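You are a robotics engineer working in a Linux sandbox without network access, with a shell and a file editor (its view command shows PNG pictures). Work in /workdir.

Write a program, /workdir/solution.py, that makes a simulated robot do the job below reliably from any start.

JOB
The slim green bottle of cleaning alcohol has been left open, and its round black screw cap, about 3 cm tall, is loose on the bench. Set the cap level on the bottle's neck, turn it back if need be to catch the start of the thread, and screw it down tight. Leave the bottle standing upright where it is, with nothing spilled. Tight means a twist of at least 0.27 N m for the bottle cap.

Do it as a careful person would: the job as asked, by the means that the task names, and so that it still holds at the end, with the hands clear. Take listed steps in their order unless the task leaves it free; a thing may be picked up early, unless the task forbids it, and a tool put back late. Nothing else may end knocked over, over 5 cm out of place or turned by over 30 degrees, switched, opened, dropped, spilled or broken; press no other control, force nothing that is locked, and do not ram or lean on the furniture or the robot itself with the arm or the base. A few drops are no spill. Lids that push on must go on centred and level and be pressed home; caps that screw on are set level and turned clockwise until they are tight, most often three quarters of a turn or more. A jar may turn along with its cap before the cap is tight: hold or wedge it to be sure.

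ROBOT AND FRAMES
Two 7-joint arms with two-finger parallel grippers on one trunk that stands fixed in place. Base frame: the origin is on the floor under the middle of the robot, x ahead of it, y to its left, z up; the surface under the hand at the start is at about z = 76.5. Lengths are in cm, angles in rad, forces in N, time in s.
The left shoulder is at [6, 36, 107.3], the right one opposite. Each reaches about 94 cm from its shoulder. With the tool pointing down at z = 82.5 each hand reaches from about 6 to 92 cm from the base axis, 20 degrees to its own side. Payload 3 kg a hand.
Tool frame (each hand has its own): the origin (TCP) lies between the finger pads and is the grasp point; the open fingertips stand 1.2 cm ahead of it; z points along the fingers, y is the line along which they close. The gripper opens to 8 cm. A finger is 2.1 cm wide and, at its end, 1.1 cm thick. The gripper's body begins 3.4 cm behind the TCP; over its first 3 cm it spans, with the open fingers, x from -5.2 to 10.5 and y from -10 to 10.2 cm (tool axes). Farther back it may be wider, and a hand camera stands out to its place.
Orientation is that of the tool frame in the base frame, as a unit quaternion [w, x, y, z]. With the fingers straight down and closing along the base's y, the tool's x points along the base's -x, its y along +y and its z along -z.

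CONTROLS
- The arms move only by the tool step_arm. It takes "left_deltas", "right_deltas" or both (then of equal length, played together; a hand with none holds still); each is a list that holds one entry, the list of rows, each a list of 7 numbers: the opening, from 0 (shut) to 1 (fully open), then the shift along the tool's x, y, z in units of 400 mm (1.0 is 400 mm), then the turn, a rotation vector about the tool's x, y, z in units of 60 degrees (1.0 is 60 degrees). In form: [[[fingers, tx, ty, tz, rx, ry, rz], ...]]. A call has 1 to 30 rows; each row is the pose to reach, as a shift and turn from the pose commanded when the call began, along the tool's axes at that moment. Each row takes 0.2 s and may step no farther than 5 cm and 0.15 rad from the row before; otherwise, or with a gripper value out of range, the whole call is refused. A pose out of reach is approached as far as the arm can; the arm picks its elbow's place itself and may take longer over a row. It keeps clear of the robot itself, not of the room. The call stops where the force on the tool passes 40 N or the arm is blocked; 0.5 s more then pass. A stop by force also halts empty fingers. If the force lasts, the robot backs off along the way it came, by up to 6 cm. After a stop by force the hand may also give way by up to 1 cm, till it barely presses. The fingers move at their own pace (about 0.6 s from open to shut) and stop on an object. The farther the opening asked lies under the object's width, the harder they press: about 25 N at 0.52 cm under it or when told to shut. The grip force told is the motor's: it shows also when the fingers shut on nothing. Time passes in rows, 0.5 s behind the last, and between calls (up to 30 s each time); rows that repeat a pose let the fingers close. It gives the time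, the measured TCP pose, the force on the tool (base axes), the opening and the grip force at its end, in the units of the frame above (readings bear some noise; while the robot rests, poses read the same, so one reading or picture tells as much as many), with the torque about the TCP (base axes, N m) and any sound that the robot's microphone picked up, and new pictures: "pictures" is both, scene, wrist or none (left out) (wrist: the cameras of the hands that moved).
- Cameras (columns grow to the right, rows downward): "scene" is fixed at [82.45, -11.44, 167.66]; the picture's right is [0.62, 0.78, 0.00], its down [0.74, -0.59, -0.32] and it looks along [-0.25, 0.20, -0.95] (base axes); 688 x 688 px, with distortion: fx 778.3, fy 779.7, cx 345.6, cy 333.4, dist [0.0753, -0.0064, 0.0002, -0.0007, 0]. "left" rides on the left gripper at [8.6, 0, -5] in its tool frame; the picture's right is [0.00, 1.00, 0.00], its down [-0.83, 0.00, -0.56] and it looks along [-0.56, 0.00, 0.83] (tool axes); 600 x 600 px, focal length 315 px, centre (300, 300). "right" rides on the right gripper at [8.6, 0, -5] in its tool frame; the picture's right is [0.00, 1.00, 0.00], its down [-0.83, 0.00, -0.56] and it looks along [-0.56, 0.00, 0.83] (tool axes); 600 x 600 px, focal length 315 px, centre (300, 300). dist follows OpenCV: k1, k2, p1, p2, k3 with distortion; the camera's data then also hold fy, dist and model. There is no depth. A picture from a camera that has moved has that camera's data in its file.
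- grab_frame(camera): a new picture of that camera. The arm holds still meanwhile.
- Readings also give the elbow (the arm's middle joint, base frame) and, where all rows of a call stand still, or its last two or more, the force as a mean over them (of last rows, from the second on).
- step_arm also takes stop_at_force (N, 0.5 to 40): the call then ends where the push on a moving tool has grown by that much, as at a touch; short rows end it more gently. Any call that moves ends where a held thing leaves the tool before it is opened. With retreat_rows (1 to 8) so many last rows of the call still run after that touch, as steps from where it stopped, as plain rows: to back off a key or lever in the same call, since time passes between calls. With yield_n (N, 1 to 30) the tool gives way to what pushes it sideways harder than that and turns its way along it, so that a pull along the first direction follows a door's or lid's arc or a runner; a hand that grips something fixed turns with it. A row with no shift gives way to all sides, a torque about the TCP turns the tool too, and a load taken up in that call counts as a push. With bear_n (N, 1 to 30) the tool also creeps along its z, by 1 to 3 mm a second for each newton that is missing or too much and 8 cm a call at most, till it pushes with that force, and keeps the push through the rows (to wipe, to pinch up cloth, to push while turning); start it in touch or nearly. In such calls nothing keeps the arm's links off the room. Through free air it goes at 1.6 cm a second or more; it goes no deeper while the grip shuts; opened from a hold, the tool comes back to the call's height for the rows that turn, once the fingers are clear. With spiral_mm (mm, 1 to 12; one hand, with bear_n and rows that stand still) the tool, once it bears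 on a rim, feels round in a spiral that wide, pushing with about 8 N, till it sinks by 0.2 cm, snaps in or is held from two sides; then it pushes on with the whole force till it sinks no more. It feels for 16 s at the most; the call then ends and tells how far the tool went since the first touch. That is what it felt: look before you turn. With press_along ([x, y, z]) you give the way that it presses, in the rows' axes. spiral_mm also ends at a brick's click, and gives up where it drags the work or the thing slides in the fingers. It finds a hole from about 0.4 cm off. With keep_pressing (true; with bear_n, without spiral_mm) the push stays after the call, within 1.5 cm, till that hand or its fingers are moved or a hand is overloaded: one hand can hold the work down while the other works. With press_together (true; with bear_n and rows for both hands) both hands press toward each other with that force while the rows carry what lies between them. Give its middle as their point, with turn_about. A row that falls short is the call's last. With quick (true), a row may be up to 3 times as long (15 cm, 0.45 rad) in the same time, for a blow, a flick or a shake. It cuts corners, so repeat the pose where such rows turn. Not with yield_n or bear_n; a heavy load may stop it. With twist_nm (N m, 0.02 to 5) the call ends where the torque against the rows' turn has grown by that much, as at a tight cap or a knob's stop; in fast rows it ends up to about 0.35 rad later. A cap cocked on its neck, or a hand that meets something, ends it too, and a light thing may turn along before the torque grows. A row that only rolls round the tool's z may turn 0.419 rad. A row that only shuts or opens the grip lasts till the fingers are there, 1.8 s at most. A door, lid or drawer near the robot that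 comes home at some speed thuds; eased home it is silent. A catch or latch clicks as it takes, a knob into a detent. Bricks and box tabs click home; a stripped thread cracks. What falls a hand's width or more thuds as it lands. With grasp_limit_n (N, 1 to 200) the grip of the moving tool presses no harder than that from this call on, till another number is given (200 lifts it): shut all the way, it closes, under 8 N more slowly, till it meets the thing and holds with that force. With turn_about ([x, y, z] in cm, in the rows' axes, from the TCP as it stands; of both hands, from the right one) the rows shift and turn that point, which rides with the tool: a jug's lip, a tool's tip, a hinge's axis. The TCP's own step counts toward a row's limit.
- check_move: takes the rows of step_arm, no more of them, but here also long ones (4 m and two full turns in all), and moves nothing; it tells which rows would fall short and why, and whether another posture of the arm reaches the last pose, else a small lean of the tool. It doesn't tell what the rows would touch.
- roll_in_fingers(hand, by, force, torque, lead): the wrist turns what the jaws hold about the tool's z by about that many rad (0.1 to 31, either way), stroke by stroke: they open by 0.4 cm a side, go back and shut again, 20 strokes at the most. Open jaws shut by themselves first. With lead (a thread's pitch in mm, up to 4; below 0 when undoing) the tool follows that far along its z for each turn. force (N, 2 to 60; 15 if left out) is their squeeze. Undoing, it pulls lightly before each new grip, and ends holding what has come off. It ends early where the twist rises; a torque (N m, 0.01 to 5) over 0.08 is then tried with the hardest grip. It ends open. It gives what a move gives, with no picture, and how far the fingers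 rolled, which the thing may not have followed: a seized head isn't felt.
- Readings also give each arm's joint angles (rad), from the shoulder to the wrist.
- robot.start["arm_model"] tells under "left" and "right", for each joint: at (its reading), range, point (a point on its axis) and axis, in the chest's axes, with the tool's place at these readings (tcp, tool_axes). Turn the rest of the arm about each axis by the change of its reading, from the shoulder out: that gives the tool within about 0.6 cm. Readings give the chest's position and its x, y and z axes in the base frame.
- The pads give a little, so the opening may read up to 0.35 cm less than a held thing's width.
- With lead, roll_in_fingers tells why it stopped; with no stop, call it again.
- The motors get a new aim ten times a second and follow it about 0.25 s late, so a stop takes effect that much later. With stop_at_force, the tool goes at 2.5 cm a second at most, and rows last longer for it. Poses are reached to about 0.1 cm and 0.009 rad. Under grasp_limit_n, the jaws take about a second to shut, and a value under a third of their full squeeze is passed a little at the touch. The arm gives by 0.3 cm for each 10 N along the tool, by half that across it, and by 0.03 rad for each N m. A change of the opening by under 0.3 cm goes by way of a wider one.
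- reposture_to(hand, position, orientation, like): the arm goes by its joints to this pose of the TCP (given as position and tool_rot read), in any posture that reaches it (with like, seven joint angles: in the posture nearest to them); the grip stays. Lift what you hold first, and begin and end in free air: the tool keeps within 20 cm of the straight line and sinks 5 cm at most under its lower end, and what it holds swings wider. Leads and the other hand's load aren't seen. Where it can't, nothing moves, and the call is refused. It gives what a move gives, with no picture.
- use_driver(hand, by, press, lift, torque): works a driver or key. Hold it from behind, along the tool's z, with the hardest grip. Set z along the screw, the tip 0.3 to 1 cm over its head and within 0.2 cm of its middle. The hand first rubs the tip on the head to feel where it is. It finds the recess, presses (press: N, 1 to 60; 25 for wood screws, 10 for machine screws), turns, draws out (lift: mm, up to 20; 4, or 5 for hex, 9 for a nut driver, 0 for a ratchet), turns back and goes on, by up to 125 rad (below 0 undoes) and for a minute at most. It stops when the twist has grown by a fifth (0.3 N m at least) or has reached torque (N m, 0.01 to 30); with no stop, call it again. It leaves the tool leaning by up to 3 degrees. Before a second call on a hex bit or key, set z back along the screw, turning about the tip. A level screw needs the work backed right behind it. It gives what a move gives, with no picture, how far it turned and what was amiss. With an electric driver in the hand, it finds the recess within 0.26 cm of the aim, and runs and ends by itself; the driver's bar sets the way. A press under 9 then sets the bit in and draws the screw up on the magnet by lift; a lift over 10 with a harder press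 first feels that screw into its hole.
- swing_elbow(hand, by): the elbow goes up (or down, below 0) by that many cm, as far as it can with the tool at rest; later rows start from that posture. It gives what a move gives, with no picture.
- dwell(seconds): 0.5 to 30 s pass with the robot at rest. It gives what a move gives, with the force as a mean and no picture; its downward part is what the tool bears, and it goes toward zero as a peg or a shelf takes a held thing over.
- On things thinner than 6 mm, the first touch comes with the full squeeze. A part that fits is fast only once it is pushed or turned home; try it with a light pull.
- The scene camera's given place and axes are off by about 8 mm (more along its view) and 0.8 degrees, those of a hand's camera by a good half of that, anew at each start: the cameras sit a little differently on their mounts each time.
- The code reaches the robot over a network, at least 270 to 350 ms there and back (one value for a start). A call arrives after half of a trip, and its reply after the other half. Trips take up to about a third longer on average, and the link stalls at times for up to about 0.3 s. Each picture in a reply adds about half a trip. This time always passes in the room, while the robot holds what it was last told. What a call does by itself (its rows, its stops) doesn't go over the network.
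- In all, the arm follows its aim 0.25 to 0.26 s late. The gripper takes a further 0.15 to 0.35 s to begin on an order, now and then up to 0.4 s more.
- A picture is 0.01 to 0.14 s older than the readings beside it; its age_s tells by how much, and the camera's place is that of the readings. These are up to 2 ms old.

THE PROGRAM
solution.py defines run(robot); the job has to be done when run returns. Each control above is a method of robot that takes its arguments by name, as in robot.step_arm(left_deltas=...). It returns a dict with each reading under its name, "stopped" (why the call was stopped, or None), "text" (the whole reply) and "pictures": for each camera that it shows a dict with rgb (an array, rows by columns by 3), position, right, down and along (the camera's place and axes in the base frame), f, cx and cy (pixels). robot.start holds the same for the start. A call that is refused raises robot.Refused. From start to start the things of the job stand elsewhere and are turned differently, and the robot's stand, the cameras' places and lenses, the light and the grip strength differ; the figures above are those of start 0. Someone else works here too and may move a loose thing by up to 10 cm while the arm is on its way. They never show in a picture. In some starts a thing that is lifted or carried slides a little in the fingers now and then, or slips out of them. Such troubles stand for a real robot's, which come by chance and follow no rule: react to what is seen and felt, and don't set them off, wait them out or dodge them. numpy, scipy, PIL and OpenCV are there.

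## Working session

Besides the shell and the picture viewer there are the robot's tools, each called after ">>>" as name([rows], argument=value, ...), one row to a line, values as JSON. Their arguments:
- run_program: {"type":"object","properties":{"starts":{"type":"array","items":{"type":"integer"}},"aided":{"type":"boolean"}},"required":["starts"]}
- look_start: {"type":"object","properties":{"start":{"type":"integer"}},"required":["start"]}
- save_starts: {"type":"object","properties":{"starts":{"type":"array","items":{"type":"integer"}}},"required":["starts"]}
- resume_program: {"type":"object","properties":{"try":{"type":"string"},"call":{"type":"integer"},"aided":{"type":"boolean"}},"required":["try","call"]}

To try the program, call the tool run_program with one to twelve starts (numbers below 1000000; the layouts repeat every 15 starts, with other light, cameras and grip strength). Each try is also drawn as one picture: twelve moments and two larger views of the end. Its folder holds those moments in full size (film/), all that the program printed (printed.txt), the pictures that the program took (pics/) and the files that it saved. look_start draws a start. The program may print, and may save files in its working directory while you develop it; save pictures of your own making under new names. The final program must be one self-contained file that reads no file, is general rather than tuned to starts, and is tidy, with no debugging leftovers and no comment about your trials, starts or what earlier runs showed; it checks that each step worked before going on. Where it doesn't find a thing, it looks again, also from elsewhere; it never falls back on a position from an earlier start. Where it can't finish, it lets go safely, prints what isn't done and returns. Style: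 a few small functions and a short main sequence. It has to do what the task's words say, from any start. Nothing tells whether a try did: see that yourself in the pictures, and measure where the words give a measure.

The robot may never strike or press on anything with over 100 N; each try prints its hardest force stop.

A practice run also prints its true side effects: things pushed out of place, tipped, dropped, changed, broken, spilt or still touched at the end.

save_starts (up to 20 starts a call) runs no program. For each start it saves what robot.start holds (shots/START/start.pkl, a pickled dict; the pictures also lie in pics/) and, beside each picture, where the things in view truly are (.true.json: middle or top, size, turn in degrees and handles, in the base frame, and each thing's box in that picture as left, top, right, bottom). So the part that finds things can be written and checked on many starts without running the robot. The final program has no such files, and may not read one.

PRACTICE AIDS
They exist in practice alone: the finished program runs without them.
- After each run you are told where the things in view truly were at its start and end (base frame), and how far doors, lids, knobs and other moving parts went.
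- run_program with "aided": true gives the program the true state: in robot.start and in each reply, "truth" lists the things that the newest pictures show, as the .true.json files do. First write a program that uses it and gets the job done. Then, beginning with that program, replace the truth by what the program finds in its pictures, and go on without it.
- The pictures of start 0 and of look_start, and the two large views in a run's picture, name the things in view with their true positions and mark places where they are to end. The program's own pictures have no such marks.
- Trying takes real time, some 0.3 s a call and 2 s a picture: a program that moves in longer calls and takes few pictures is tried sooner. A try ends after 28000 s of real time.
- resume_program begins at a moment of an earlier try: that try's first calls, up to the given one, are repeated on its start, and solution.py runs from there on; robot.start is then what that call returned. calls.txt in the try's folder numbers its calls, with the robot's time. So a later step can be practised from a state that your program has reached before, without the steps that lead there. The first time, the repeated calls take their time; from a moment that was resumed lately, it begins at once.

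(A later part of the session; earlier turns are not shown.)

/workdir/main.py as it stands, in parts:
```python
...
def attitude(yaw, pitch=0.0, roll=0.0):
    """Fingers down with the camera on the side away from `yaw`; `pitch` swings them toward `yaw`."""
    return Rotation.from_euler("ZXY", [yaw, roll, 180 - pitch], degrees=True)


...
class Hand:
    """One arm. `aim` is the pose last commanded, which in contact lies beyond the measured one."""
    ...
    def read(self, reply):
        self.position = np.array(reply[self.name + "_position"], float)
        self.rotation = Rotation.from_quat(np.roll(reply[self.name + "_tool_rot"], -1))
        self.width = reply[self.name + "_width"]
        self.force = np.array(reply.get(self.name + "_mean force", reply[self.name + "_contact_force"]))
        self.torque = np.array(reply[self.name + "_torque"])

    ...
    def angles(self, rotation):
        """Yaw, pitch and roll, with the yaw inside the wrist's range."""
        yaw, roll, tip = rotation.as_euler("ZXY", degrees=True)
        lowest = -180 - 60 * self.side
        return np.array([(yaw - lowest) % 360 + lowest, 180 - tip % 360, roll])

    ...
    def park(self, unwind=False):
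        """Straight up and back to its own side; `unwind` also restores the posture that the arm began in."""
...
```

```bash
cd /workdir && cat -n main.py | sed -n 361,720p; cat tail.py inj.py; ls
```

```text
   361	    """
   362	    views, yaw, hand.opening = [], hand.bearing(spot), 8
   363	    for count, (turn, pitch) in enumerate(angles):
   364	        hand.go(at(spot - 4 * heading(yaw), 99 if count % 2 else 108), attitude(yaw + turn, pitch))
   365	        views.append(hand.look())
   366	    if not hand.mount.any():
   367	        calibrate(views[-1], views[:-1])
   368	    for view, first in zip(views, hand.first_views.get(spot, [])):
   369	        view.maps["new"] = view.maps["dark"] - overlay(view, first)[0]
   370	    hand.first_views.setdefault(spot, views)
   371	    hand.views = views
   372	    return views
   373	
   374	
   375	def find_bottle(right):
   376	    """Roughly where the bottle's mouth is."""
   377	    for spot in ((72, -10, 0), (66, 4, 0), (66, -28, 0)):
   378	        views = survey(right, spot, [(-50, 0), (0, 18), (60, 0), (15, -15), (0, -15)])
   379	        guess = candidates(views, "green", BENCH_Z + np.array([5, 7, 9, 11]), [0, 180], 1.5, 2.6, 0.15)[0]
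   380	        mouth, quality = fit_bottle(views, at(guess, BENCH_Z + BOTTLE_H))
   381	        if quality > 0.7:
   382	            return at(mouth, BENCH_Z + BOTTLE_H)
   383	    raise Trouble("the bottle is not to be seen")
   384	
   385	
   386	def watch_bottle(right, mouth):
   387	    """Brings the right hand's camera down beside the neck; gives the mouth and whether the cap is on it."""
   388	    yaw = right.bearing(mouth) + 31
   389	    right.go(at(mouth - 12 * heading(yaw), 101), attitude(yaw + 5, 10))
   390	    right.go(at(mouth - 15 * heading(yaw), 99), attitude(yaw, 45))
   391	    right.go(mouth - 15 * heading(yaw) - 2.5 * UP, stop_at_force=5)
   392	    views, ways = [right.look()], np.array([heading(yaw + 90), UP])
   393	    fits = [(*fit_bottle(views, mouth, capped, ways), capped) for capped in (False, True)]
   394	    mouth, quality, capped = max(fits, key=lambda fit: fit[1])
   395	    check(quality > 1.0, "the bottle is no longer where it was")
   396	    return mouth, capped
   397	
   398	
   399	def spot_cap(views, colour, count, share):
   400	    """The first of a few likely places at which at least `share` of the cap's outline shows as an edge."""
   401	    if colour in views[0].maps:
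   402	        for guess in candidates(views, colour, [BENCH_Z, BENCH_Z + 1], range(0, 360, 30), 0.9, 2.4, 0.5)[:count]:
   403	            middle, axis = fit_cap(views, guess, colour)
   404	            if np.median(np.quantile(cap_edges(views, middle, axis, 1.3, colour), 1 - share, axis=1)) > 0.7:
   405	                return middle, axis, views
   406	
   407	
   408	def find_cap(left, right):
   409	    """The middle of the loose cap, its axis and the views that show it.
   410	
   411	    A cap that has fallen or was moved shows as something new, even right beside other dark things.
   412	    """
   413	    for spot in ((66, 18, 0), (68, -2, 0), (64, 36, 0)):
   414	        survey(left, spot, [(0, 0), (-60, 0), (-120, 0), (GRASP_YAW, -35), (GRASP_YAW, -35)])
   415	        found = (spot_cap(left.views, "new", 2, 0.4) or spot_cap(right.views, "new", 2, 0.4)
   416	                 or spot_cap(left.views, "dark", 5, 0.85))
   417	        if found:
   418	            return found
   419	    raise Trouble("the cap is not to be seen")
   420	
   421	
   422	def hover(left, place, rotation):
   423	    """Brings the open fingers over the place."""
   424	    left.opening = 4.4
   425	    if not left.is_at(place, rotation, tolerance=8):
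   426	        left.rise()
   427	        left.go(at(place, SAFE_Z), rotation)
   428	    left.go(place + 5 * UP, rotation)
   429	
   430	
   431	def closed_end(left, middle, axis):
   432	    """Looks at one end of the cap from close by; gives the direction of the closed end."""
   433	    if axis[2]:
   434	        hover(left, middle + UP, attitude(left.bearing(middle) + GRASP_YAW, CARRY_PITCH))
   435	    else:
   436	        axis = axis * np.copysign(1, axis @ heading(left.bearing(middle) + 120))
   437	        hover(left, middle + UP, attitude(yaw_of(-axis)))
   438	    view = left.look()
   439	    check(np.median(cap_edges([view], middle, axis, 5)) > 0.7, "the cap is no longer where it was")
   440	    return -axis if is_open(view, middle, axis) else axis
   441	
   442	
   443	def grasp_cap(left, views, mouth, place, yaws, pitches):
   444	    """Tries the attitudes that are within reach and clear of the bottle, those with most room first."""
   445	    def possible(rotation):
   446	        bottle = rotation.inv().apply(mouth - np.outer(range(30), UP) - place)
   447	        wrist = place - 25 * rotation.apply(UP) - left.shoulder
   448	        return np.hypot(*wrist[:2]) < DOWN_REACH - 2 and not (np.abs(bottle - [2.5, 0, -20]) < [10.5, 13, 19]).all(1).any()
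   449	    bearing = left.bearing(place)
   450	    yaws = np.clip([left.angles(attitude(yaw))[0] for yaw in yaws], bearing - 200, bearing + 110)
   451	    rotations = [attitude(yaw, pitch) for pitch in pitches for yaw in yaws]
   452	    for rotation in sorted(filter(possible, rotations), key=lambda r: clutter(views, place, r) // 15)[:8]:
   453	        hover(left, place, rotation)
   454	        left.travel(place, pace=1, stop_at_force=2)
   455	        if left.position[2] < place[2] + 0.45:
   456	            left.aim = left.position, left.rotation
   457	            left.shift(at(place, left.position[2]))
   458	            left.grip(0)
   459	            return check(left.width > 2, "the fingers missed the cap")
   460	    raise Trouble("there is no room to grasp the cap")
   461	
   462	
   463	def put_down(left, pitch):
   464	    """Sets the cap, if it is still held, where it was first seen. A cap that is caught is let go at once."""
   465	    rotation = attitude(left.bearing(left.cap_home) + GRASP_YAW, pitch)
   466	    if left.width > 1 and left.rise(stop_at_force=2) and left.travel(at(left.cap_home, SAFE_Z), rotation):
   467	        left.travel(left.cap_home + 4 * UP)
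   468	        left.travel(left.cap_home, stop_at_force=2)
   469	    left.grip(4.4)
   470	    left.park(unwind=True)
   471	
   472	
   473	def fetch_cap(left, right, mouth):
   474	    """Grasps the standing cap near its closed end.
   475	
   476	    A cap that has strayed is first carried back, and one that does not stand is tipped over until it does.
   477	    """
   478	    for _ in range(5):
   479	        middle, axis, views = find_cap(left, right)
   480	        left.cap_home = middle if left.cap_home is None else left.cap_home
   481	        grasp = partial(grasp_cap, left, views, mouth)
   482	        around = left.bearing(middle) + GRASP_YAW + np.array([0, 30, -30, 60, 90, 120])
   483	        if np.linalg.norm(middle - left.cap_home) > 3:
   484	            yaws = np.r_[around, around + 180] if axis[2] else yaw_of(axis) + np.array([0, 180, 90, 270])
   485	            grasp(middle + (1.7 if axis[2] else 0.7) * UP, yaws, [-5, -25])
   486	            put_down(left, left.angles(left.rotation)[1])
   487	            continue
   488	        axis = closed_end(left, middle, axis)
   489	        if axis[2] > 0:
   490	            return grasp(middle + 0.9 * UP, around, [CARRY_PITCH])
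   491	        grasp(at(middle + 0.5 * axis, middle[2] + 0.7), around if axis[2] else [yaw_of(-axis)], [15])
   492	        put_down(left, -52)
   493	    raise Trouble("the cap does not come to stand")
   494	
   495	
   496	def line_up(left, right, mouth):
   497	    """Levels the held cap over the bottle; gives the hand's place at which the cap meets the mouth.
   498	
   499	    Cap and neck are measured in one and the same picture, so that the camera's errors cancel.
   500	    """
   501	    ahead = unit(np.cross(left.rotation.apply([0, 1, 0]), UP))
   502	    slant = 0
   503	    for _ in range(4):
   504	        left.go(mouth + 4 * UP, left.aim[1] * Rotation.from_euler("y", slant, degrees=True), exact=True)
   505	        view = right.look()
   506	        end, slant = fit_held_cap(view, left, ahead)
   507	        if abs(slant) < 3:
   508	            neck, quality = fit_bottle([view], mouth, ways=np.array([ahead, UP]))
   509	            check(quality > 0.9, "the bottle is no longer where it was")
   510	            return left.position + neck - end
   511	    raise Trouble("the cap does not get level")
   512	
   513	
   514	def feel_onto_neck(left, over_rim, taps):
   515	    """Touches down on a widening spiral round `over_rim`; tells whether the cap slid onto the neck."""
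   516	    left.go(over_rim + 0.4 * UP)
   517	    for count in range(taps):
   518	        spot = over_rim + 0.04 * np.sqrt(count) * heading(137.5 * count)
   519	        left.shift(spot + 0.3 * UP, spot + 0.3 * UP, spot - 0.2 * UP)
   520	        while left.force[2] < 2 and spot[2] - left.aim[0][2] < 2:
   521	            left.shift(left.aim[0] - 0.25 * UP)
   522	        check(left.holds(CAP_R), "the cap slipped from the fingers")
   523	        if left.force[2] >= 2 and spot[2] - left.position[2] > 0.9:
   524	            return True
   525	        left.go(spot + 0.3 * UP)
   526	    return False
   527	
   528	
   529	def set_cap(left, right, mouth):
   530	    """Fetches the cap and slides it onto the neck; gives the mouth's place as seen from close by."""
   531	    fetch_cap(left, right, mouth)
   532	    try:
   533	        left.go(at(left.aim[0], mouth[2] + 5.5))
   534	        watch_bottle(right, mouth)
   535	        yaw = left.bearing(mouth) + 8
   536	        left.go(mouth + 5.5 * UP - 4.5 * heading(yaw), attitude(yaw - 180, CARRY_PITCH))
   537	        check(left.holds(CAP_R), "the cap slipped from the fingers")
   538	        mouth = fit_bottle_from_above(left.look(), mouth)
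   539	        left.go(mouth + 5.5 * UP)
   540	        check(any(feel_onto_neck(left, line_up(left, right, mouth), taps) for taps in (7, 14, 28)),
   541	              "the cap does not slide onto the neck")
   542	    except (Trouble, left.robot.Refused):
   543	        put_down(left, CARRY_PITCH)
   544	        raise
   545	    left.grip(5)
   546	    left.go(left.position + 7 * UP)
   547	    return mouth
   548	
   549	
   550	def hold_bottle(left, mouth, yaw, side_view):
   551	    """Takes the bottle below its shoulder with a level hand; gives the mouth's place once it is held."""
   552	    back = -heading(yaw)
   553	    left.opening = 5.8
   554	    left.go(at(mouth + 11 * back, 100), attitude(yaw - 180, -50))
   555	    left.go(mouth + 11 * back + 4 * UP, attitude(yaw - 180, -90))
   556	    left.go(mouth + 7 * back - 4.9 * UP)
   557	    view = left.look()
   558	    seen, quality = fit_bottle([view, side_view], mouth, capped=True)
   559	    check(quality > 1.5 and np.linalg.norm(seen - mouth) < 0.6, "the capped bottle is not where it was")
   560	    left.go(seen - 4.9 * UP, exact=True, pace=1)
   561	    left.grip(0)
   562	    check(left.holds(BODY_R + 0.05), "the fingers missed the bottle")
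   563	    return at(left.position, seen[2])
   564	
   565	
   566	def turn_step(right, degrees, sink):
   567	    """Turns clockwise about the tool's axis while sinking along it; gives the twist that resists."""
   568	    position, rotation = right.aim
   569	    axis = rotation.apply(UP)
   570	    poses = [(position + part * sink * axis, rotation * Rotation.from_euler("z", part * degrees, degrees=True))
   571	             for part in (1 / 3, 2 / 3, 1, 1)]
   572	    check(right.follow(poses), "the right hand was stopped")
   573	    return -right.torque @ axis
   574	
   575	
   576	def turn_cap(right, degrees, limit):
   577	    """Turns the cap stroke by stroke, by `degrees` at most; gives the twist if that has reached `limit`."""
   578	    turned, twists = 0, [0] * 6
   579	    position, rotation = right.aim
   580	    while turned < abs(degrees):
   581	        right.grip(0)
   582	        check(right.holds(CAP_R), "the fingers missed the cap")
   583	        stroke, twist = 0, None
   584	        while stroke < STROKE - 2 and not twist:
   585	            step = 3 if twists[-1] > 0.1 else 10
   586	            twists.append(turn_step(right, np.copysign(step, degrees), step * LEAD / 360 + (0 if stroke else 0.05)))
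   587	            stroke += step
   588	            # A twist that stays just under the limit means that the bottle turns in the other hand.
   589	            if np.mean(twists[-2:]) > limit or np.mean(twists[-6:]) > 0.82 * limit:
   590	                twist = np.mean(twists[-2:])
   591	        turned += stroke
   592	        right.grip(3.8)
   593	        right.travel(position, rotation)
   594	        if twist:
   595	            return twist
   596	
   597	
   598	def screw_down(right):
   599	    """Screws the cap tight. A cap that resists too soon is turned back to the start of the thread first."""
   600	    if turn_cap(right, 140, 0.15):
   601	        turn_step(right, STROKE, 0)
   602	        turn_cap(right, -400, np.inf)
   603	        turn_step(right, -STROKE, 0)
   604	    twist = turn_cap(right, 700, TWIST)
   605	    check(twist, "the cap does not get tight")
   606	    return twist
   607	
   608	
   609	def tighten(left, right, mouth):
   610	    """Holds the bottle with the left hand and turns the cap with the right one; gives the twist reached."""
   611	    yaw = (left.bearing(mouth) + right.bearing(mouth)) / 2 + 8
   612	    side_view = right.look()
   613	    right.park()
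   614	    mouth = hold_bottle(left, mouth, yaw, side_view)
   615	    # A bottle beyond the right hand's reach is tipped toward it by a few degrees, about the edge of its foot.
   616	    outward = heading(right.bearing(mouth))
   617	    beyond = (mouth - right.shoulder) @ outward - DOWN_REACH
   618	    tip = Rotation.from_rotvec(np.cross(outward, UP) * np.clip(beyond / 36, 0, 0.2))
   619	    foot = mouth - BOTTLE_H * UP - BODY_R * outward
   620	    upright = left.aim
   621	    left.travel(foot + tip.apply(upright[0] - foot), tip * upright[1], pace=0.3)
   622	    try:
   623	        mouth, axis = foot + tip.apply(mouth - foot), tip.apply(UP)
   624	        right.opening = 4.4
   625	        right.go(mouth + 12 * UP - 6 * outward, tip * attitude(yaw + 22))
   626	        right.go(mouth + 5 * axis)
   627	        right.go(mouth + 1.0 * axis, exact=True, pace=1, stop_at_force=5)
   628	        return screw_down(right)
   629	    finally:
   630	        right.grip(4.4)
   631	        right.travel(right.aim[0] + 8 * UP - 3 * outward)
   632	        right.park()
   633	        left.travel(*upright, pace=0.3)
   634	        left.grip(4.6)
   635	        left.grip(5.8)
   636	        left.travel(left.aim[0] - 8 * heading(yaw), pace=1.5)
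   637	
   638	
   639	def do_job(left, right):
   640	    mouth, capped = watch_bottle(right, find_bottle(right))
   641	    if not capped:
   642	        right.park()
   643	        mouth = set_cap(left, right, mouth)
   644	    twist = tighten(left, right, mouth)
   645	    quality = fit_bottle([left.look()], mouth, capped=True)[1]
   646	    left.park()
   647	    check(quality > 1.5, "the bottle does not stand upright with its cap on")
   648	    print(f"The cap is on and tight, with a twist of {twist:.2f} N m.")
   649	
   650	
   651	def run(robot):
   652	    left, right = Hand(robot, "left"), Hand(robot, "right")
   653	    left.park()
   654	    for _ in range(ATTEMPTS):
   655	        try:
   656	            return do_job(left, right)
   657	        except (Trouble, robot.Refused) as trouble:
   658	            print(f"Trouble: {trouble}.")
   659	            right.park(unwind=True)
   660	            left.park(unwind=True)
   661	    print("Not done: the cap is not screwed on tight.")


# ======== development tracing
import functools, time
np.set_printoptions(precision=2, suppress=True, linewidth=170)
_P=[]; _LOG=[]
def _fmt(v):
    if isinstance(v,(tuple,list)): return ' '.join(_fmt(x) for x in v)
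    if isinstance(v,(float,np.floating)): return '%.2f'%v
    return str(v)
def _wrap(name,show=lambda a,r:_fmt(r),tag=None):
    f=globals()[name]
    @functools.wraps(f)
    def g(*a,**k):
        r=f(*a,**k); s=show(a,r)
        if s is not None:
            _LOG.append('## '+name+' '+s)
            if tag: _P.append(tag+' '+s)
        return r
    globals()[name]=g
_climb=climb; _Q=[0]
def climb(*a):
    r=_climb(*a); _Q[0]=r; return r
_wrap('fit_bottle')
_wrap('fit_bottle_from_above',lambda a,r:_fmt(_Q[0]))
_wrap('fit_held_cap',lambda a,r:_fmt(_Q[0]))
_wrap('fit_cap',lambda a,r:_fmt([a[2],r,np.quantile(cap_edges(a[0],*r,1.3,a[2]),[.15,.6],axis=1).round(1).tolist()]))
_wrap('spot_cap',lambda a,r:r and _fmt([a[1],r[0].round(1),r[1][:2] if not r[1][2] else 'up']),tag='cap')
_wrap('grasp_cap',lambda a,r:_fmt(a[0].angles(a[0].rotation)[:2].round()),tag='G')
def _io(a,r):
    v,m,ax=a; m=at(_Q[0][0],m[2]); h,q=(v.sample("dark", v.project(m+1.5*ax + ring(ax, r))) for r in (0.6, 1.05)); return '%.2f'%(np.median(h-q))
_wrap('is_open',_io,tag='open')
_wrap('calibrate',lambda a,r:_fmt([a[0].mount[:3],np.degrees(a[0].mount[3:])]))
_wrap('put_down',lambda a,r:'%d'%a[1],tag='put')
_TW=[]
_wrap('turn_step',lambda a,r:_TW.append((a[1],round(100*r))))
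def _tc(a,r):
    s='%d'%sum(t[0] for t in _TW); _LOG.append('## twists '+' '.join(str(t[1]) for t in _TW)); _TW.clear(); return s
_wrap('turn_cap',_tc,tag='turn')
_read=Hand.read
def _r(self,reply):
    _read(self,reply)
    h=self.name; o='left' if h=='right' else 'right'
    _LOG.append(f"{reply['t']} {h[0]} {self.position} {self.angles(self.rotation).round(0)} w{self.width} g{reply[h+'_gripper_force']} F{self.force} T{self.torque} J{np.round(reply[h+'_joint angles'],1)} oF{reply[o+'_contact_force']} {reply.get('stopped') or ''} "+' '.join(l for l in reply.get('text','').split('\n') if 'out of reach' in l or 'heard' in l))
    _F[0]=max(_F[0],np.linalg.norm(self.force))
    if reply.get('stopped'): _P.append(f"STOP z{self.position[2]:.1f}" if 'the force on' in reply['stopped'] else f"STOP t{reply['t']} {self.position.round(0)} "+reply['stopped'].split(': ')[-1][:22])
    if 'out of reach' in reply.get('text',''): _P.append(f"REACH t{reply['t']}")
_F=[0]
Hand.read=_r
_look=Hand.look; _T=[None]
def _l(self):
    r=self.robot.grab_frame(camera=self.name)
    for o in r.get('truth',[]):
        if o['name']=='bottle cap' and self.opening>0:
            s=f"{o['centre']} y{o['yaw']} t{o.get('tilt')}"
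            if s!=_T[0]: _LOG.append('## TRUE '+s); _T[0]=s; _TT[0]=s
    _LOG.append('## look '+self.name)
    return View(r["pictures"][self.name], self.mount)
_TT=[None]
Hand.look=_l
_fc=find_cap
def find_cap(*a):
    try: return _fc(*a)
    finally:
        if _TT[0]: _P.append('TRUE '+_TT[0]); _TT[0]=None
_feel=feel_onto_neck
def feel_onto_neck(left,o,taps):
    n=len(_LOG)
    try: return _feel(left,o,taps)
    finally: _P.append(f'taps {len(_LOG)-n} {(left.position-o)[:2]}')
_run=run
def run(robot):
    try: _run(robot)
    finally:
        open('log.txt','w').write('\n'.join(_LOG))
        print(' | '.join(p for i,p in enumerate(_P) if p[:3]!='cap' or p[:14] not in [q[:14] for q in _P[:i]])[:1800],'maxF %.0f'%_F[0])


# ======== drop injection
ATTEMPTS=4
_sc=set_cap; _N=[0]; NDROP=2
def set_cap(left,right,mouth):
    if _N[0]>=NDROP: return _sc(left,right,mouth)
    _N[0]+=1
    rng=np.random.default_rng(int(abs(left.mount[0])*1e6)+int(abs(right.mount[0])*1e6)+_N[0])
    fetch_cap(left,right,mouth)
    f=rng.uniform(-.3,.6 if _N[0]==1 else 1)
    a=at(left.aim[0],97); yaw=left.bearing(mouth)+8; b=mouth+5.5*UP-4.5*heading(yaw)
    if f>0: left.go(a)
    else: a,b=left.aim[0],a; f=1+f/.45
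    n=int(np.linalg.norm(b-a)/3)+1; k=max(int(f*n)-2,0); m=min(k+4,n)
    back=left.aim[1].inv()
    rows=[np.r_[0 if i<k else 3.0/8,back.apply((b-a)*(i+1)/n)/40,0,0,0].tolist() for i in range(m)]
    left.read(left.robot.step_arm(left_deltas=[rows])); left.aim=left.position,left.rotation
    left.grip(4.4); _P.append(f'DROP {left.position.round(0)}')
    raise Trouble('inj')
__pycache__
cal.py
cal2.py
cal3.py
cov.py
head.py
head2.py
hov.py
inj.py
lib.py
main.py
main_v1.py
main_v2.py
main_v3.py
mont.py
off.py
ov.py
ov2.py
pics
runs
shots
solution.py
start0
t1.py
t10.py
t11.py
t2.py
t3.py
t4.py
t5.py
t6.py
t7.py
t8.py
t9.py
tail.py
v
vis.py
x1.py
x2.py
```

```bash
cd /workdir && ls runs | tail -12; for d in runs/031*; do echo $d; grep -n reposture $d/calls.txt | head -12; done; ls runs/031*/ | head -30
```

```text
029_start8
030_start0
030_start1
030_start2
030_start3
030_start4
030_start5
031_start0
031_start1
031_start2
031_start4
031_start5
runs/031_start0
42:42 79.2 s reposture_to
45:45 87.2 s reposture_to
87:87 194.9 s reposture_to
111:111 240.6 s reposture_to
114:114 246.0 s reposture_to
154:154 338.1 s reposture_to
186:186 411.2 s reposture_to
189:189 418.1 s reposture_to
192:192 421.2 s reposture_to
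240:240 524.6 s reposture_to
243:243 531.5 s reposture_to
246:246 534.7 s reposture_to
runs/031_start1
43:43 83.6 s reposture_to
46:46 89.8 s reposture_to
88:88 197.6 s reposture_to
91:91 202.7 s reposture_to
133:133 308.1 s reposture_to
161:161 377.0 s reposture_to
191:191 454.0 s reposture_to
243:243 584.5 s reposture_to
247:247 595.4 s reposture_to
runs/031_start2
44:44 87.5 s reposture_to
47:47 95.6 s reposture_to
85:85 186.6 s reposture_to
103:103 238.2 s reposture_to
106:106 245.4 s reposture_to
149:149 340.7 s reposture_to
152:152 349.3 s reposture_to
195:195 447.1 s reposture_to
198:198 455.8 s reposture_to
runs/031_start4
42:42 78.2 s reposture_to
45:45 86.1 s reposture_to
87:87 174.6 s reposture_to
90:90 182.2 s reposture_to
130:130 276.1 s reposture_to
164:164 346.6 s reposture_to
167:167 353.4 s reposture_to
170:170 356.6 s reposture_to
220:220 460.4 s reposture_to
223:223 467.8 s reposture_to
226:226 471.0 s reposture_to
runs/031_start5
40:40 74.8 s reposture_to
43:43 82.4 s reposture_to
83:83 161.0 s reposture_to
86:86 167.9 s reposture_to
119:119 235.9 s reposture_to
122:122 242.9 s reposture_to
155:155 307.0 s reposture_to
158:158 314.1 s reposture_to
runs/031_start0/:
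calls.txt
film
film.png
log.txt
pics
printed.txt
solution.py

runs/031_start1/:
calls.txt
film
film.png
log.txt
pics
printed.txt
solution.py

runs/031_start2/:
calls.txt
film
film.png
log.txt
pics
printed.txt
solution.py

runs/031_start4/:
calls.txt
film
```

```bash
cd /workdir && grep -v '^##' runs/031_start0/log.txt | grep ' l ' | awk '{print}' | sed -E 's/ w[0-9.]+ g.*J/ J/; s/oF\[[^]]*\]//' | cut -c1-150 | sed -n 1,110p
```

```text
0.0 l [ 60.61  31.78 108.04] [0. 0. 0.] J[ 0.1 -0.   0.   2.1  0.   1.1  0.1]   
1.0 l [ 60.6   31.8  108.04] [0. 0. 0.] J[ 0.1 -0.   0.   2.1  0.   1.1  0.1]   
4.4 l [ 55.97  36.03 105.37] [-90.   0.  -0.] J[ 0.1 -0.1 -0.1  2.3 -0.   1.  -1.6]   
39.7 l [ 62.03  19.09 107.91] [-17.  -0.   0.] J[ 0.2  0.1  0.1  1.9 -0.   1.1  0. ]   
42.8 l [62.23 19.11 99.04] [-77.   0.   0.] J[ 0.1  0.2  0.2  2.  -0.   0.9 -1. ]   
46.0 l [ 62.19  19.21 108.  ] [-137.   -0.    0.] J[ 0.1  0.1  0.2  1.9 -0.   1.1 -2.1]   
48.7 l [61.99 19.06 98.97] [-167.  -35.    0.] J[ 0.1  0.1  0.2  2.3 -1.   0.3 -1.7]   
50.9 l [ 62.3   19.29 107.81] [-166.  -35.    0.] J[ 0.1 -0.1  0.2  2.3 -0.7  0.5 -2.1]   
58.4 l [ 62.3   19.3  107.82] [-166.  -35.    0.] J[ 0.1 -0.1  0.2  2.3 -0.7  0.5 -2.1]   
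60.2 l [67.14 19.87 99.2 ] [-165.  -35.    0.] J[ 0.1  0.2  0.1  2.2 -1.   0.4 -1.8]   
62.3 l [66.95 20.14 82.53] [-165.  -35.   -0.] J[ 0.2  0.6 -0.   2.  -1.6  0.3 -1.2]   
64.0 l [66.94 20.02 82.23] [-164.  -35.    0.] J[ 0.2  0.6 -0.   2.  -1.6  0.3 -1.1]   
66.8 l [67.01 19.94 77.11] [-164.  -35.    0.] J[ 0.3  0.7 -0.   1.9 -1.7  0.3 -1. ]   
68.3 l [67.01 19.95 77.13] [-164.  -35.    0.] J[ 0.3  0.7 -0.   1.9 -1.7  0.3 -1. ]   
70.2 l [67.   19.9  77.14] [-164.  -35.    0.] J[ 0.3  0.7 -0.   1.9 -1.7  0.2 -1. ]   
72.4 l [67.08 19.9  96.75] [-164.  -35.    0.] J[ 0.1  0.2  0.1  2.2 -1.   0.4 -1.7]   
74.0 l [71.08  9.35 96.96] [-164.  -35.    0.] J[ 0.2  0.4  0.2  1.9 -1.   0.5 -1.7]   heard: thud
75.4 l [71.03  9.36 96.95] [-164.  -35.    0.] J[ 0.2  0.4  0.2  1.9 -1.   0.5 -1.7]   
80.2 l [71.11  9.35 99.03] [-164.  -35.    0.] J[ 0.2  0.4  0.2  1.9 -0.9  0.6 -1.7]   
83.5 l [ 56.15  36.04 105.45] [-90.  -0.  -0.] J[-0.1 -0.1  0.1  2.2  0.   1.  -1.6]   
87.2 l [ 56.02  35.99 105.27] [-90.   0.   0.] J[ 1.5 -0.8 -1.3  2.2 -0.8  1.3 -1. ]   
124.4 l [ 62.04  19.22 107.99] [-17.  -0.  -0.] J[ 2.2 -0.4 -1.8  1.9 -0.4  1.2  0.3]   
127.5 l [62.23 19.03 99.04] [-77.   0.   0.] J[ 2.2 -0.7 -1.8  2.  -0.8  1.1 -0.5]   
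130.7 l [ 62.32  19.14 107.93] [-137.   -0.    0.] J[ 2.2 -0.8 -1.5  1.8 -0.8  1.4 -1.6]   
133.5 l [62.06 19.18 99.02] [-167.  -35.   -0.] J[ 2.1 -0.7 -1.6  2.3 -1.6  0.9 -1.5]   
135.6 l [ 62.23  19.19 108.01] [-167.  -35.    0.] J[ 1.9 -0.7 -1.4  2.2 -1.4  1.  -1.7]   
146.2 l [ 62.22  19.17 107.97] [-167.  -35.    0.] J[ 1.9 -0.7 -1.4  2.2 -1.4  1.  -1.7]   
151.4 l [ 66.08  16.86 102.64] [-13. -29.   0.] J[ 2.8 -1.  -2.   1.1 -0.6  2.   0.4]   
155.3 l [68.72 15.35 98.98] [ 92. -25.  -0.] J[ 2.4 -0.7 -2.1  1.8 -0.2  0.8  2. ]   
157.4 l [68.71 15.03 83.14] [ 92. -25.   0.] J[ 2.6 -0.9 -2.3  1.9 -0.4  0.6  2. ]   
160.3 l [68.55 15.28 78.09] [ 92. -25.   0.] J[ 2.7 -1.  -2.4  1.8 -0.4  0.5  2. ]   
161.9 l [68.67 15.19 78.1 ] [ 92. -25.   0.] J[ 2.7 -1.  -2.4  1.8 -0.4  0.5  2. ]   
163.8 l [68.66 15.18 78.1 ] [ 92. -25.   0.] J[ 2.7 -1.  -2.4  1.8 -0.4  0.5  2. ]   
173.1 l [68.84 15.3  98.96] [ 92. -25.   0.] J[ 2.4 -0.7 -2.1  1.8 -0.2  0.8  2. ]   
178.3 l [67.74 18.09 98.94] [-61. -25.   0.] J[ 2.8 -0.9 -2.   1.4 -1.   1.8 -0.3]   
182.2 l [67.04 20.01 98.95] [-165.  -25.   -0.] J[ 2.2 -0.9 -1.7  2.  -1.5  1.1 -1.7]   
184.4 l [67.17 20.06 80.3 ] [-165.  -25.   -0.] J[ 2.4 -1.1 -2.   2.  -1.8  1.  -1.5]   
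186.5 l [67.08 19.99 78.2 ] [-165.  -25.   -0.] J[ 2.4 -1.2 -2.   2.  -1.9  1.  -1.5]  stopped in row 2 (left hand): the force on the tool changed by 
187.9 l [67.16 20.07 78.2 ] [-165.  -25.   -0.] J[ 2.4 -1.2 -2.   2.  -1.9  1.  -1.5]   
190.2 l [66.98 19.98 98.9 ] [-165.  -25.   -0.] J[ 2.2 -0.9 -1.7  2.  -1.5  1.1 -1.7]   
193.7 l [ 55.93  36.1  105.3 ] [-90.   0.   0.] J[ 1.6 -0.9 -1.3  2.2 -0.9  1.4 -0.9]   
194.9 l [ 55.98  35.98 105.33] [-90.   0.   0.] J[ 1.6 -0.8 -1.3  2.2 -0.8  1.3 -1. ]   
198.0 l [ 62.25  19.2  108.15] [-17.  -0.   0.] J[ 2.2 -0.4 -1.8  1.9 -0.5  1.2  0.3]   
201.2 l [62.21 19.18 98.78] [-77.   0.   0.] J[ 2.2 -0.7 -1.8  2.  -0.8  1.1 -0.5]   
204.4 l [ 62.06  19.13 108.05] [-137.    0.    0.] J[ 2.2 -0.8 -1.5  1.9 -0.8  1.4 -1.5]   
207.2 l [62.22 19.13 98.97] [-167.  -35.   -0.] J[ 2.1 -0.7 -1.6  2.3 -1.6  0.9 -1.5]   
209.4 l [ 62.16  19.24 108.  ] [-167.  -35.    0.] J[ 1.9 -0.7 -1.4  2.2 -1.4  1.  -1.7]   
217.8 l [ 62.15  19.22 108.01] [-167.  -35.    0.] J[ 1.9 -0.7 -1.4  2.2 -1.4  1.  -1.7]   
219.5 l [67.21 20.12 98.97] [-165.  -35.   -0.] J[ 2.2 -0.8 -1.7  2.1 -1.6  1.  -1.6]   
221.5 l [67.06 19.73 82.37] [-165.  -35.   -0.] J[ 2.4 -1.  -2.1  2.1 -2.   0.9 -1.3]   
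223.2 l [67.17 20.27 82.4 ] [-165.  -35.    0.] J[ 2.4 -1.  -2.1  2.1 -2.   0.9 -1.3]   
226.1 l [67.1  20.18 77.37] [-165.  -35.    0.] J[ 2.5 -1.1 -2.1  2.  -2.1  0.9 -1.3]   
227.6 l [67.19 20.12 77.39] [-165.  -35.    0.] J[ 2.5 -1.1 -2.1  2.  -2.1  0.9 -1.3]   
229.7 l [67.19 20.12 77.39] [-165.  -35.    0.] J[ 2.5 -1.1 -2.1  2.  -2.1  0.9 -1.3]   
232.0 l [67.03 20.09 96.92] [-164.  -35.    0.] J[ 2.2 -0.8 -1.8  2.1 -1.6  0.9 -1.6]   
234.6 l [71.29  9.67 96.84] [-165.  -35.    0.] J[ 2.6 -0.9 -1.9  1.8 -1.6  1.1 -1.5]   heard: thud
236.8 l [71.23  9.58 96.81] [-165.  -35.    0.] J[ 2.6 -0.9 -1.9  1.8 -1.6  1.1 -1.5]   
241.6 l [71.23  9.59 99.03] [-165.  -35.    0.] J[ 2.6 -0.9 -1.9  1.8 -1.6  1.1 -1.6]   
244.9 l [ 55.73  35.97 105.59] [-90.   0.   0.] J[ 1.5 -0.8 -1.3  2.2 -0.8  1.3 -1. ]   
246.0 l [ 56.04  36.04 105.29] [-90.  -0.   0.] J[ 1.5 -0.8 -1.3  2.2 -0.8  1.3 -1. ]   
281.4 l [ 62.18  19.19 108.09] [-16.  -0.  -0.] J[ 2.2 -0.4 -1.8  1.9 -0.4  1.2  0.3]   
284.7 l [62.16 19.27 98.98] [-77.   0.   0.] J[ 2.2 -0.7 -1.8  2.  -0.8  1.1 -0.6]   
287.8 l [ 62.14  18.98 107.95] [-137.   -0.   -0.] J[ 2.2 -0.8 -1.5  1.8 -0.8  1.4 -1.6]   
290.6 l [62.11 19.19 98.98] [-167.  -35.    0.] J[ 2.1 -0.7 -1.6  2.3 -1.6  0.9 -1.5]   
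292.8 l [ 62.24  19.05 108.08] [-167.  -35.   -0.] J[ 1.9 -0.7 -1.4  2.2 -1.4  1.  -1.7]   
301.1 l [ 62.22  19.02 108.07] [-167.  -35.   -0.] J[ 1.9 -0.7 -1.4  2.2 -1.4  1.  -1.7]   
304.7 l [67.94 16.37 98.83] [-77.  -5.   0.] J[ 2.5 -0.8 -1.9  1.7 -0.8  1.3 -0.5]   
306.9 l [68.08 16.18 83.15] [-78.  -5.  -0.] J[ 2.6 -1.  -2.1  1.7 -1.   1.1 -0.5]   
309.8 l [67.86 16.41 78.25] [-78.  -5.  -0.] J[ 2.7 -1.1 -2.2  1.7 -1.1  1.1 -0.4]   
311.3 l [67.97 16.32 78.27] [-78.  -5.  -0.] J[ 2.7 -1.1 -2.2  1.7 -1.1  1.1 -0.4]   
313.3 l [67.97 16.32 78.26] [-78.  -5.  -0.] J[ 2.7 -1.1 -2.2  1.7 -1.1  1.1 -0.4]   
322.4 l [67.94 16.35 98.78] [-78.  -5.  -0.] J[ 2.5 -0.8 -1.9  1.7 -0.9  1.3 -0.6]   
325.8 l [66.96 20.07 98.92] [-165.   -5.    0.] J[ 2.3 -1.  -1.7  1.8 -1.1  1.3 -2. ]   
328.1 l [67.08 20.04 80.33] [-165.   -5.    0.] J[ 2.4 -1.2 -2.   1.8 -1.3  1.  -1.9]   
330.2 l [67.05 19.99 78.22] [-165.   -5.    0.] J[ 2.4 -1.2 -2.   1.8 -1.4  1.  -1.9]  stopped in row 2 (left hand): the force on the tool changed by 
331.6 l [67.06 19.99 78.22] [-165.   -5.    0.] J[ 2.4 -1.2 -2.   1.8 -1.4  1.  -1.9]   
333.9 l [66.95 19.87 98.94] [-165.   -5.    0.] J[ 2.3 -1.  -1.7  1.8 -1.1  1.3 -2. ]   
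337.0 l [ 55.81  35.96 105.23] [-90.   0.   0.] J[ 1.5 -0.8 -1.3  2.2 -0.8  1.3 -1. ]   
338.1 l [ 55.98  36.01 105.33] [-90.   0.   0.] J[ 1.5 -0.7 -1.3  2.2 -0.7  1.2 -1. ]   
341.1 l [ 62.28  19.15 108.05] [-16.  -0.   0.] J[ 2.3 -0.4 -1.8  1.9 -0.4  1.2  0.3]   
344.3 l [62.11 19.1  98.91] [-77.  -0.   0.] J[ 2.3 -0.6 -1.8  2.  -0.7  1.1 -0.6]   
347.4 l [ 62.23  19.27 108.  ] [-137.    0.    0.] J[ 2.2 -0.8 -1.6  1.9 -0.8  1.4 -1.6]   
350.2 l [62.2  19.13 98.94] [-167.  -35.   -0.] J[ 2.1 -0.6 -1.7  2.3 -1.5  0.9 -1.5]   
352.4 l [ 62.15  19.05 108.07] [-167.  -35.    0.] J[ 1.9 -0.6 -1.4  2.2 -1.3  1.  -1.7]   
364.9 l [ 62.14  19.06 107.98] [-167.  -35.    0.] J[ 1.9 -0.6 -1.4  2.2 -1.3  1.  -1.7]   
366.6 l [67.19 20.21 99.02] [-165.  -35.   -0.] J[ 2.2 -0.7 -1.8  2.1 -1.5  0.9 -1.6]   
368.7 l [67.25 19.93 82.42] [-165.  -35.    0.] J[ 2.4 -0.9 -2.1  2.  -1.9  0.9 -1.3]   
370.3 l [67.01 20.05 82.25] [-165.  -35.    0.] J[ 2.4 -0.9 -2.1  2.1 -1.9  0.9 -1.3]   
373.1 l [67.06 19.99 77.31] [-165.  -35.    0.] J[ 2.5 -1.  -2.2  2.  -2.   0.9 -1.3]   
374.5 l [67.15 19.88 77.33] [-165.  -35.    0.] J[ 2.5 -1.  -2.2  2.  -2.   0.9 -1.3]   
376.5 l [67.15 19.9  77.32] [-165.  -35.    0.] J[ 2.5 -1.  -2.2  2.  -2.   0.9 -1.3]   
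378.7 l [67.01 19.97 97.18] [-165.  -35.    0.] J[ 2.2 -0.7 -1.8  2.1 -1.6  0.9 -1.6]   
393.6 l [77.11 -5.12 96.83] [-200.  -35.   -0.] J[ 2.9 -1.5 -1.6  1.4 -1.9  1.1 -2.3]   left hand out of reach, approached as far as the arm can: row 
395.0 l [77.1  -5.11 98.19] [-200.  -35.   -0.] J[ 2.9 -1.5 -1.6  1.4 -1.9  1.2 -2.3]   left hand out of reach, approached as far as the arm can: row 
397.8 l [66.92 19.87 98.42] [-165.  -35.   -0.] J[ 2.2 -1.3 -1.5  2.1 -1.9  1.4 -1.7]   
400.1 l [66.98 20.05 79.62] [-165.  -35.   -0.] J[ 2.2 -1.4 -1.9  2.1 -2.2  1.2 -1.5]   
402.2 l [67.05 20.11 77.47] [-165.  -35.   -0.] J[ 2.3 -1.4 -1.9  2.1 -2.3  1.2 -1.5]  stopped in row 2 (left hand): the force on the tool changed by 
403.7 l [67.05 20.11 77.47] [-165.  -35.   -0.] J[ 2.3 -1.4 -1.9  2.1 -2.3  1.2 -1.5]   
406.1 l [66.88 19.94 99.03] [-165.  -35.   -0.] J[ 2.1 -1.2 -1.5  2.1 -1.9  1.4 -1.6]   
409.4 l [ 55.78  36.02 105.22] [-90.   0.  -0.] J[ 1.7 -1.3 -1.2  2.2 -1.2  1.7 -0.8]   
411.2 l [ 55.97  36.02 105.32] [-90.   0.   0.] J[ 1.5 -0.8 -1.3  2.2 -0.8  1.3 -1. ]   
419.1 l [ 55.99  36.   105.31] [-90.   0.   0.] J[ 1.5 -0.8 -1.3  2.2 -0.8  1.3 -1. ]   
420.1 l [ 56.05  35.96 105.21] [-90.  -0.   0.] J[ 1.6 -0.8 -1.3  2.2 -0.8  1.3 -1. ]   
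421.2 l [ 55.96  36.04 105.32] [-90.  -0.   0.] J[ 1.5 -0.8 -1.3  2.2 -0.8  1.3 -1. ]   
457.4 l [ 62.11  19.16 107.99] [-17.   0.  -0.] J[ 2.2 -0.4 -1.8  1.9 -0.4  1.2  0.3]   
460.8 l [62.16 19.12 99.04] [-77.   0.   0.] J[ 2.2 -0.7 -1.8  2.  -0.7  1.1 -0.6]   
463.9 l [ 62.19  19.04 108.03] [-137.   -0.    0.] J[ 2.2 -0.8 -1.5  1.8 -0.8  1.4 -1.6]   
466.7 l [62.13 19.15 98.86] [-167.  -35.   -0.] J[ 2.1 -0.7 -1.6  2.3 -1.6  0.9 -1.5]   
468.9 l [ 62.17  19.24 108.09] [-167.  -35.    0.] J[ 1.9 -0.7 -1.4  2.2 -1.4  1.  -1.7]   
479.0 l [ 62.15  19.21 108.07] [-167.  -35.    0.] J[ 1.9 -0.7 -1.4  2.2 -1.4  1.  -1.7]   
```

```bash
cd /workdir && cat > x3.py <<'EOF'

def run(robot):
    np.set_printoptions(precision=2, suppress=True, linewidth=170)
    left, right = Hand(robot, "left"), Hand(robot, "right")
    def J(h):
        r=robot.dwell(seconds=0.5); return np.round(r[h.name+'_joint angles'],1), np.round(r[h.name+'_elbow'])
    def rep(h,pos,rot,like):
        try:
            r=robot.reposture_to(hand=h.name, position=list(map(float,pos)), orientation=np.roll(rot.as_quat(), 1).tolist(), like=like)
            h.read(r); h.aim=h.position,h.rotation
            print('rep',h.name,pos,h.angles(rot).round(),J(h), r['text'][:150].replace('\n',' '))
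        except robot.Refused as e: print('refused',e)
    for h in (left,right):
        j0=robot.start[h.name+'_joint angles']; p0,r0=h.position,h.rotation
        h.park(); print('park',J(h)); jp=list(map(float,J(h)[0]))
        pp,rp=h.aim
        rep(h,pp,rp,jp)
        rep(h,p0,r0,j0)
        h.park(); print('park',J(h))
        rep(h,h.shoulder+[60,0,0],attitude(0),[0,.2,0,1.9,0,1.1,0])
        h.park(); print('park',J(h))
        rep(h,h.shoulder+[64,0,0],attitude(0),[0,.3,0,1.7,0,1.1,0])
        h.park(); print('park',J(h))
EOF
cat main.py x3.py > solution.py
```

```text
(no output)
```

>>> run_program(starts=[0], aided=true)

```text
start 0: the program ran to its end; ended at 73 s after 42 calls; force stops 0; side effects: none; picture: runs/032_start0/film.png
truly, at the start (base frame, cm): alcohol bottle middle [81.4, -8.3, 84.0], turned 169.0 degrees; short stand iron plug middle [58.7, -28.0, 80.1], turned 90.0 degrees; iron strip switch middle [58.6, -22.5, 78.1], turned to -12.0 degrees (shut -12.0, open 12.0); worn green sponge middle [71.8, -16.2, 78.0]; spring stand iron cord middle [72.1, -24.8, 78.0]; spring stand iron plug middle [58.7, -34.0, 80.1], turned 90.0 degrees; spare led board middle [77.0, -20.1, 79.3], turned -93.0 degrees; short stand iron cord middle [73.1, -26.3, 77.1]; flux brush middle [74.1, -28.9, 77.0], turned -85.0 degrees; spare led bulb middle [80.9, -20.3, 78.4], turned -93.0 degrees; teal sponge middle [74.7, -8.6, 78.3]; red test probe middle [64.4, 34.6, 75.5], turned 97.0 degrees; spare bulb diffuser middle [79.5, -28.0, 78.3], turned -90.0 degrees; red probe lead middle [60.5, 36.2, 75.3]; tweezer leaf middle [58.2, 25.9, 75.4], turned to -0.0 degrees (shut 0.0, open 4.0); tweezers middle [57.9, 27.2, 75.5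], turned 76.0 degrees
truly, at the end (base frame, cm): alcohol bottle middle [81.4, -8.3, 84.0], turned 169.0 degrees; spring stand iron plug middle [58.7, -34.0, 80.1], turned 90.0 degrees; short stand iron plug middle [58.7, -28.0, 80.1], turned 90.0 degrees; driver chip middle [58.3, 38.0, 75.1], turned -50.0 degrees; red probe lead middle [60.5, 36.2, 75.3]; iron strip switch middle [58.6, -22.5, 78.1], turned to -12.0 degrees (shut -12.0, open 12.0); red test probe middle [64.4, 34.6, 75.5], turned 97.0 degrees; tweezers middle [57.9, 27.2, 75.5], turned 76.0 degrees; tweezer leaf middle [58.2, 25.9, 75.4], turned to -0.0 degrees (shut 0.0, open 4.0); faulty led board middle [68.7, 46.2, 77.8], turned -104.0 degrees; amber screwdriver middle [71.4, 39.3, 75.7], turned -151.0 degrees; black probe lead middle [64.7, 46.9, 75.4]; thread seal tape spool middle [71.1, 32.0, 76.3], turned -90.0 degrees; red probe plug middle [64.5, 47.4, 75.4], turned -98.0 degrees; spring stand iron cord middle [72.1, -24.8, 78.0]; red tester clip middle [63.4, 50.2, 75.5], turned -98.0 degrees
truly, parts that move: iron strip switch turns from -12 (shut) to 12 (open) degrees: -12 at the start, -12 to -12 on the way, -12 at the end; tweezer leaf turns from 0 (shut) to 4 (open) degrees: -0 at the start, -0 to -0 on the way, -0 at the end
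.03, 0.0
rep left [ 60.61  31.78 108.04] [0. 0. 0.] (array([ 0.1, -0. ,  0. ,  2.1, -0. ,  1.1,  0.1]), array([ 14.,  35., 139.])) t: 12.6 left_position: [60.64, 31.8, 108.06] left_tool_rot: [0.0, 0.0, 1.0, 0.001] left_contact_force: [0.0, -0.2, 0.6] left_torque: [-0.03, -0.05, 0.
park (array([ 0.1, -0.1, -0.1,  2.3, -0. ,  1. , -1.6]), array([ 10.,  36., 140.]))
rep left [ 66.   36.  107.3] [0. 0. 0.] (array([ 0.1,  0.2, -0.1,  1.9,  0. ,  1.1, -0. ]), array([ 19.,  36., 137.])) t: 23.1 left_position: [66.04, 35.99, 107.33] left_tool_rot: [-0.002, 0.0, 1.0, -0.001] left_contact_force: [-0.4, 0.9, -1.1] left_torque: [-0.03, -0.
park (array([ 0.1, -0.1, -0.1,  2.3, -0. ,  1. , -1.6]), array([ 10.,  36., 140.]))
rep left [ 70.   36.  107.3] [0. 0. 0.] (array([ 0. ,  0.3, -0. ,  1.7,  0. ,  1.2, -0. ]), array([ 23.,  36., 136.])) t: 33.4 left_position: [69.97, 35.99, 107.27] left_tool_rot: [-0.001, 0.0, 1.0, -0.001] left_contact_force: [-0.8, 0.1, -0.5] left_torque: [-0.02, 0.0
park (array([-0. , -0.1,  0. ,  2.3, -0. ,  1. , -1.6]), array([ 10.,  36., 140.]))
park (array([ 0. , -0.1, -0. ,  2.3, -0. ,  1. ,  0. ]), array([ 10., -36., 140.]))
rep right [ 56.01 -35.83 105.34] [0. 0. 0.] (array([ 0. , -0.1, -0. ,  2.3, -0. ,  1. ,  0. ]), array([ 10., -36., 140.])) t: 47.9 left_position: [56.01, 36.02, 105.26] left_tool_rot: [-0.002, 0.707, 0.707, 0.003] left_contact_force: [-0.8, -0.4, -0.3] left_torque: [0.02, 
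rep right [ 65.67 -20.73 107.35] [0. 0. 0.] (array([ 0.2,  0.2,  0.1,  1.8, -0. ,  1.1,  0.3]), array([ 20., -33., 137.])) t: 51.7 left_position: [56.01, 36.03, 105.26] left_tool_rot: [-0.002, 0.707, 0.707, 0.003] left_contact_force: [-0.4, -0.3, 0.7] left_torque: [0.02, 0
park (array([ 0. , -0.1, -0. ,  2.3, -0. ,  1. ,  0. ]), array([ 10., -36., 140.]))
rep right [ 66.  -36.  107.3] [0. 0. 0.] (array([ 0. ,  0.2, -0. ,  1.9,  0. ,  1.1, -0. ]), array([ 19., -36., 137.])) t: 60.4 left_position: [56.01, 36.05, 105.26] left_tool_rot: [-0.002, 0.707, 0.707, 0.003] left_contact_force: [0.2, 0.1, 0.9] left_torque: [0.03, -0.
park (array([ 0. , -0.1, -0. ,  2.3, -0. ,  1. ,  0. ]), array([ 11., -36., 139.]))
rep right [ 70.  -36.  107.3] [0. 0. 0.] (array([ 0. ,  0.3, -0. ,  1.7,  0. ,  1.2, -0. ]), array([ 23., -36., 135.])) t: 67.7 left_position: [56.01, 36.04, 105.26] left_tool_rot: [-0.002, 0.707, 0.707, 0.003] left_contact_force: [-0.3, 0.2, 0.1] left_torque: [0.03, 0.
park (array([ 0. , -0.1, -0. ,  2.3, -0. ,  1. ,  0. ]), array([ 10., -36., 139.]))
```

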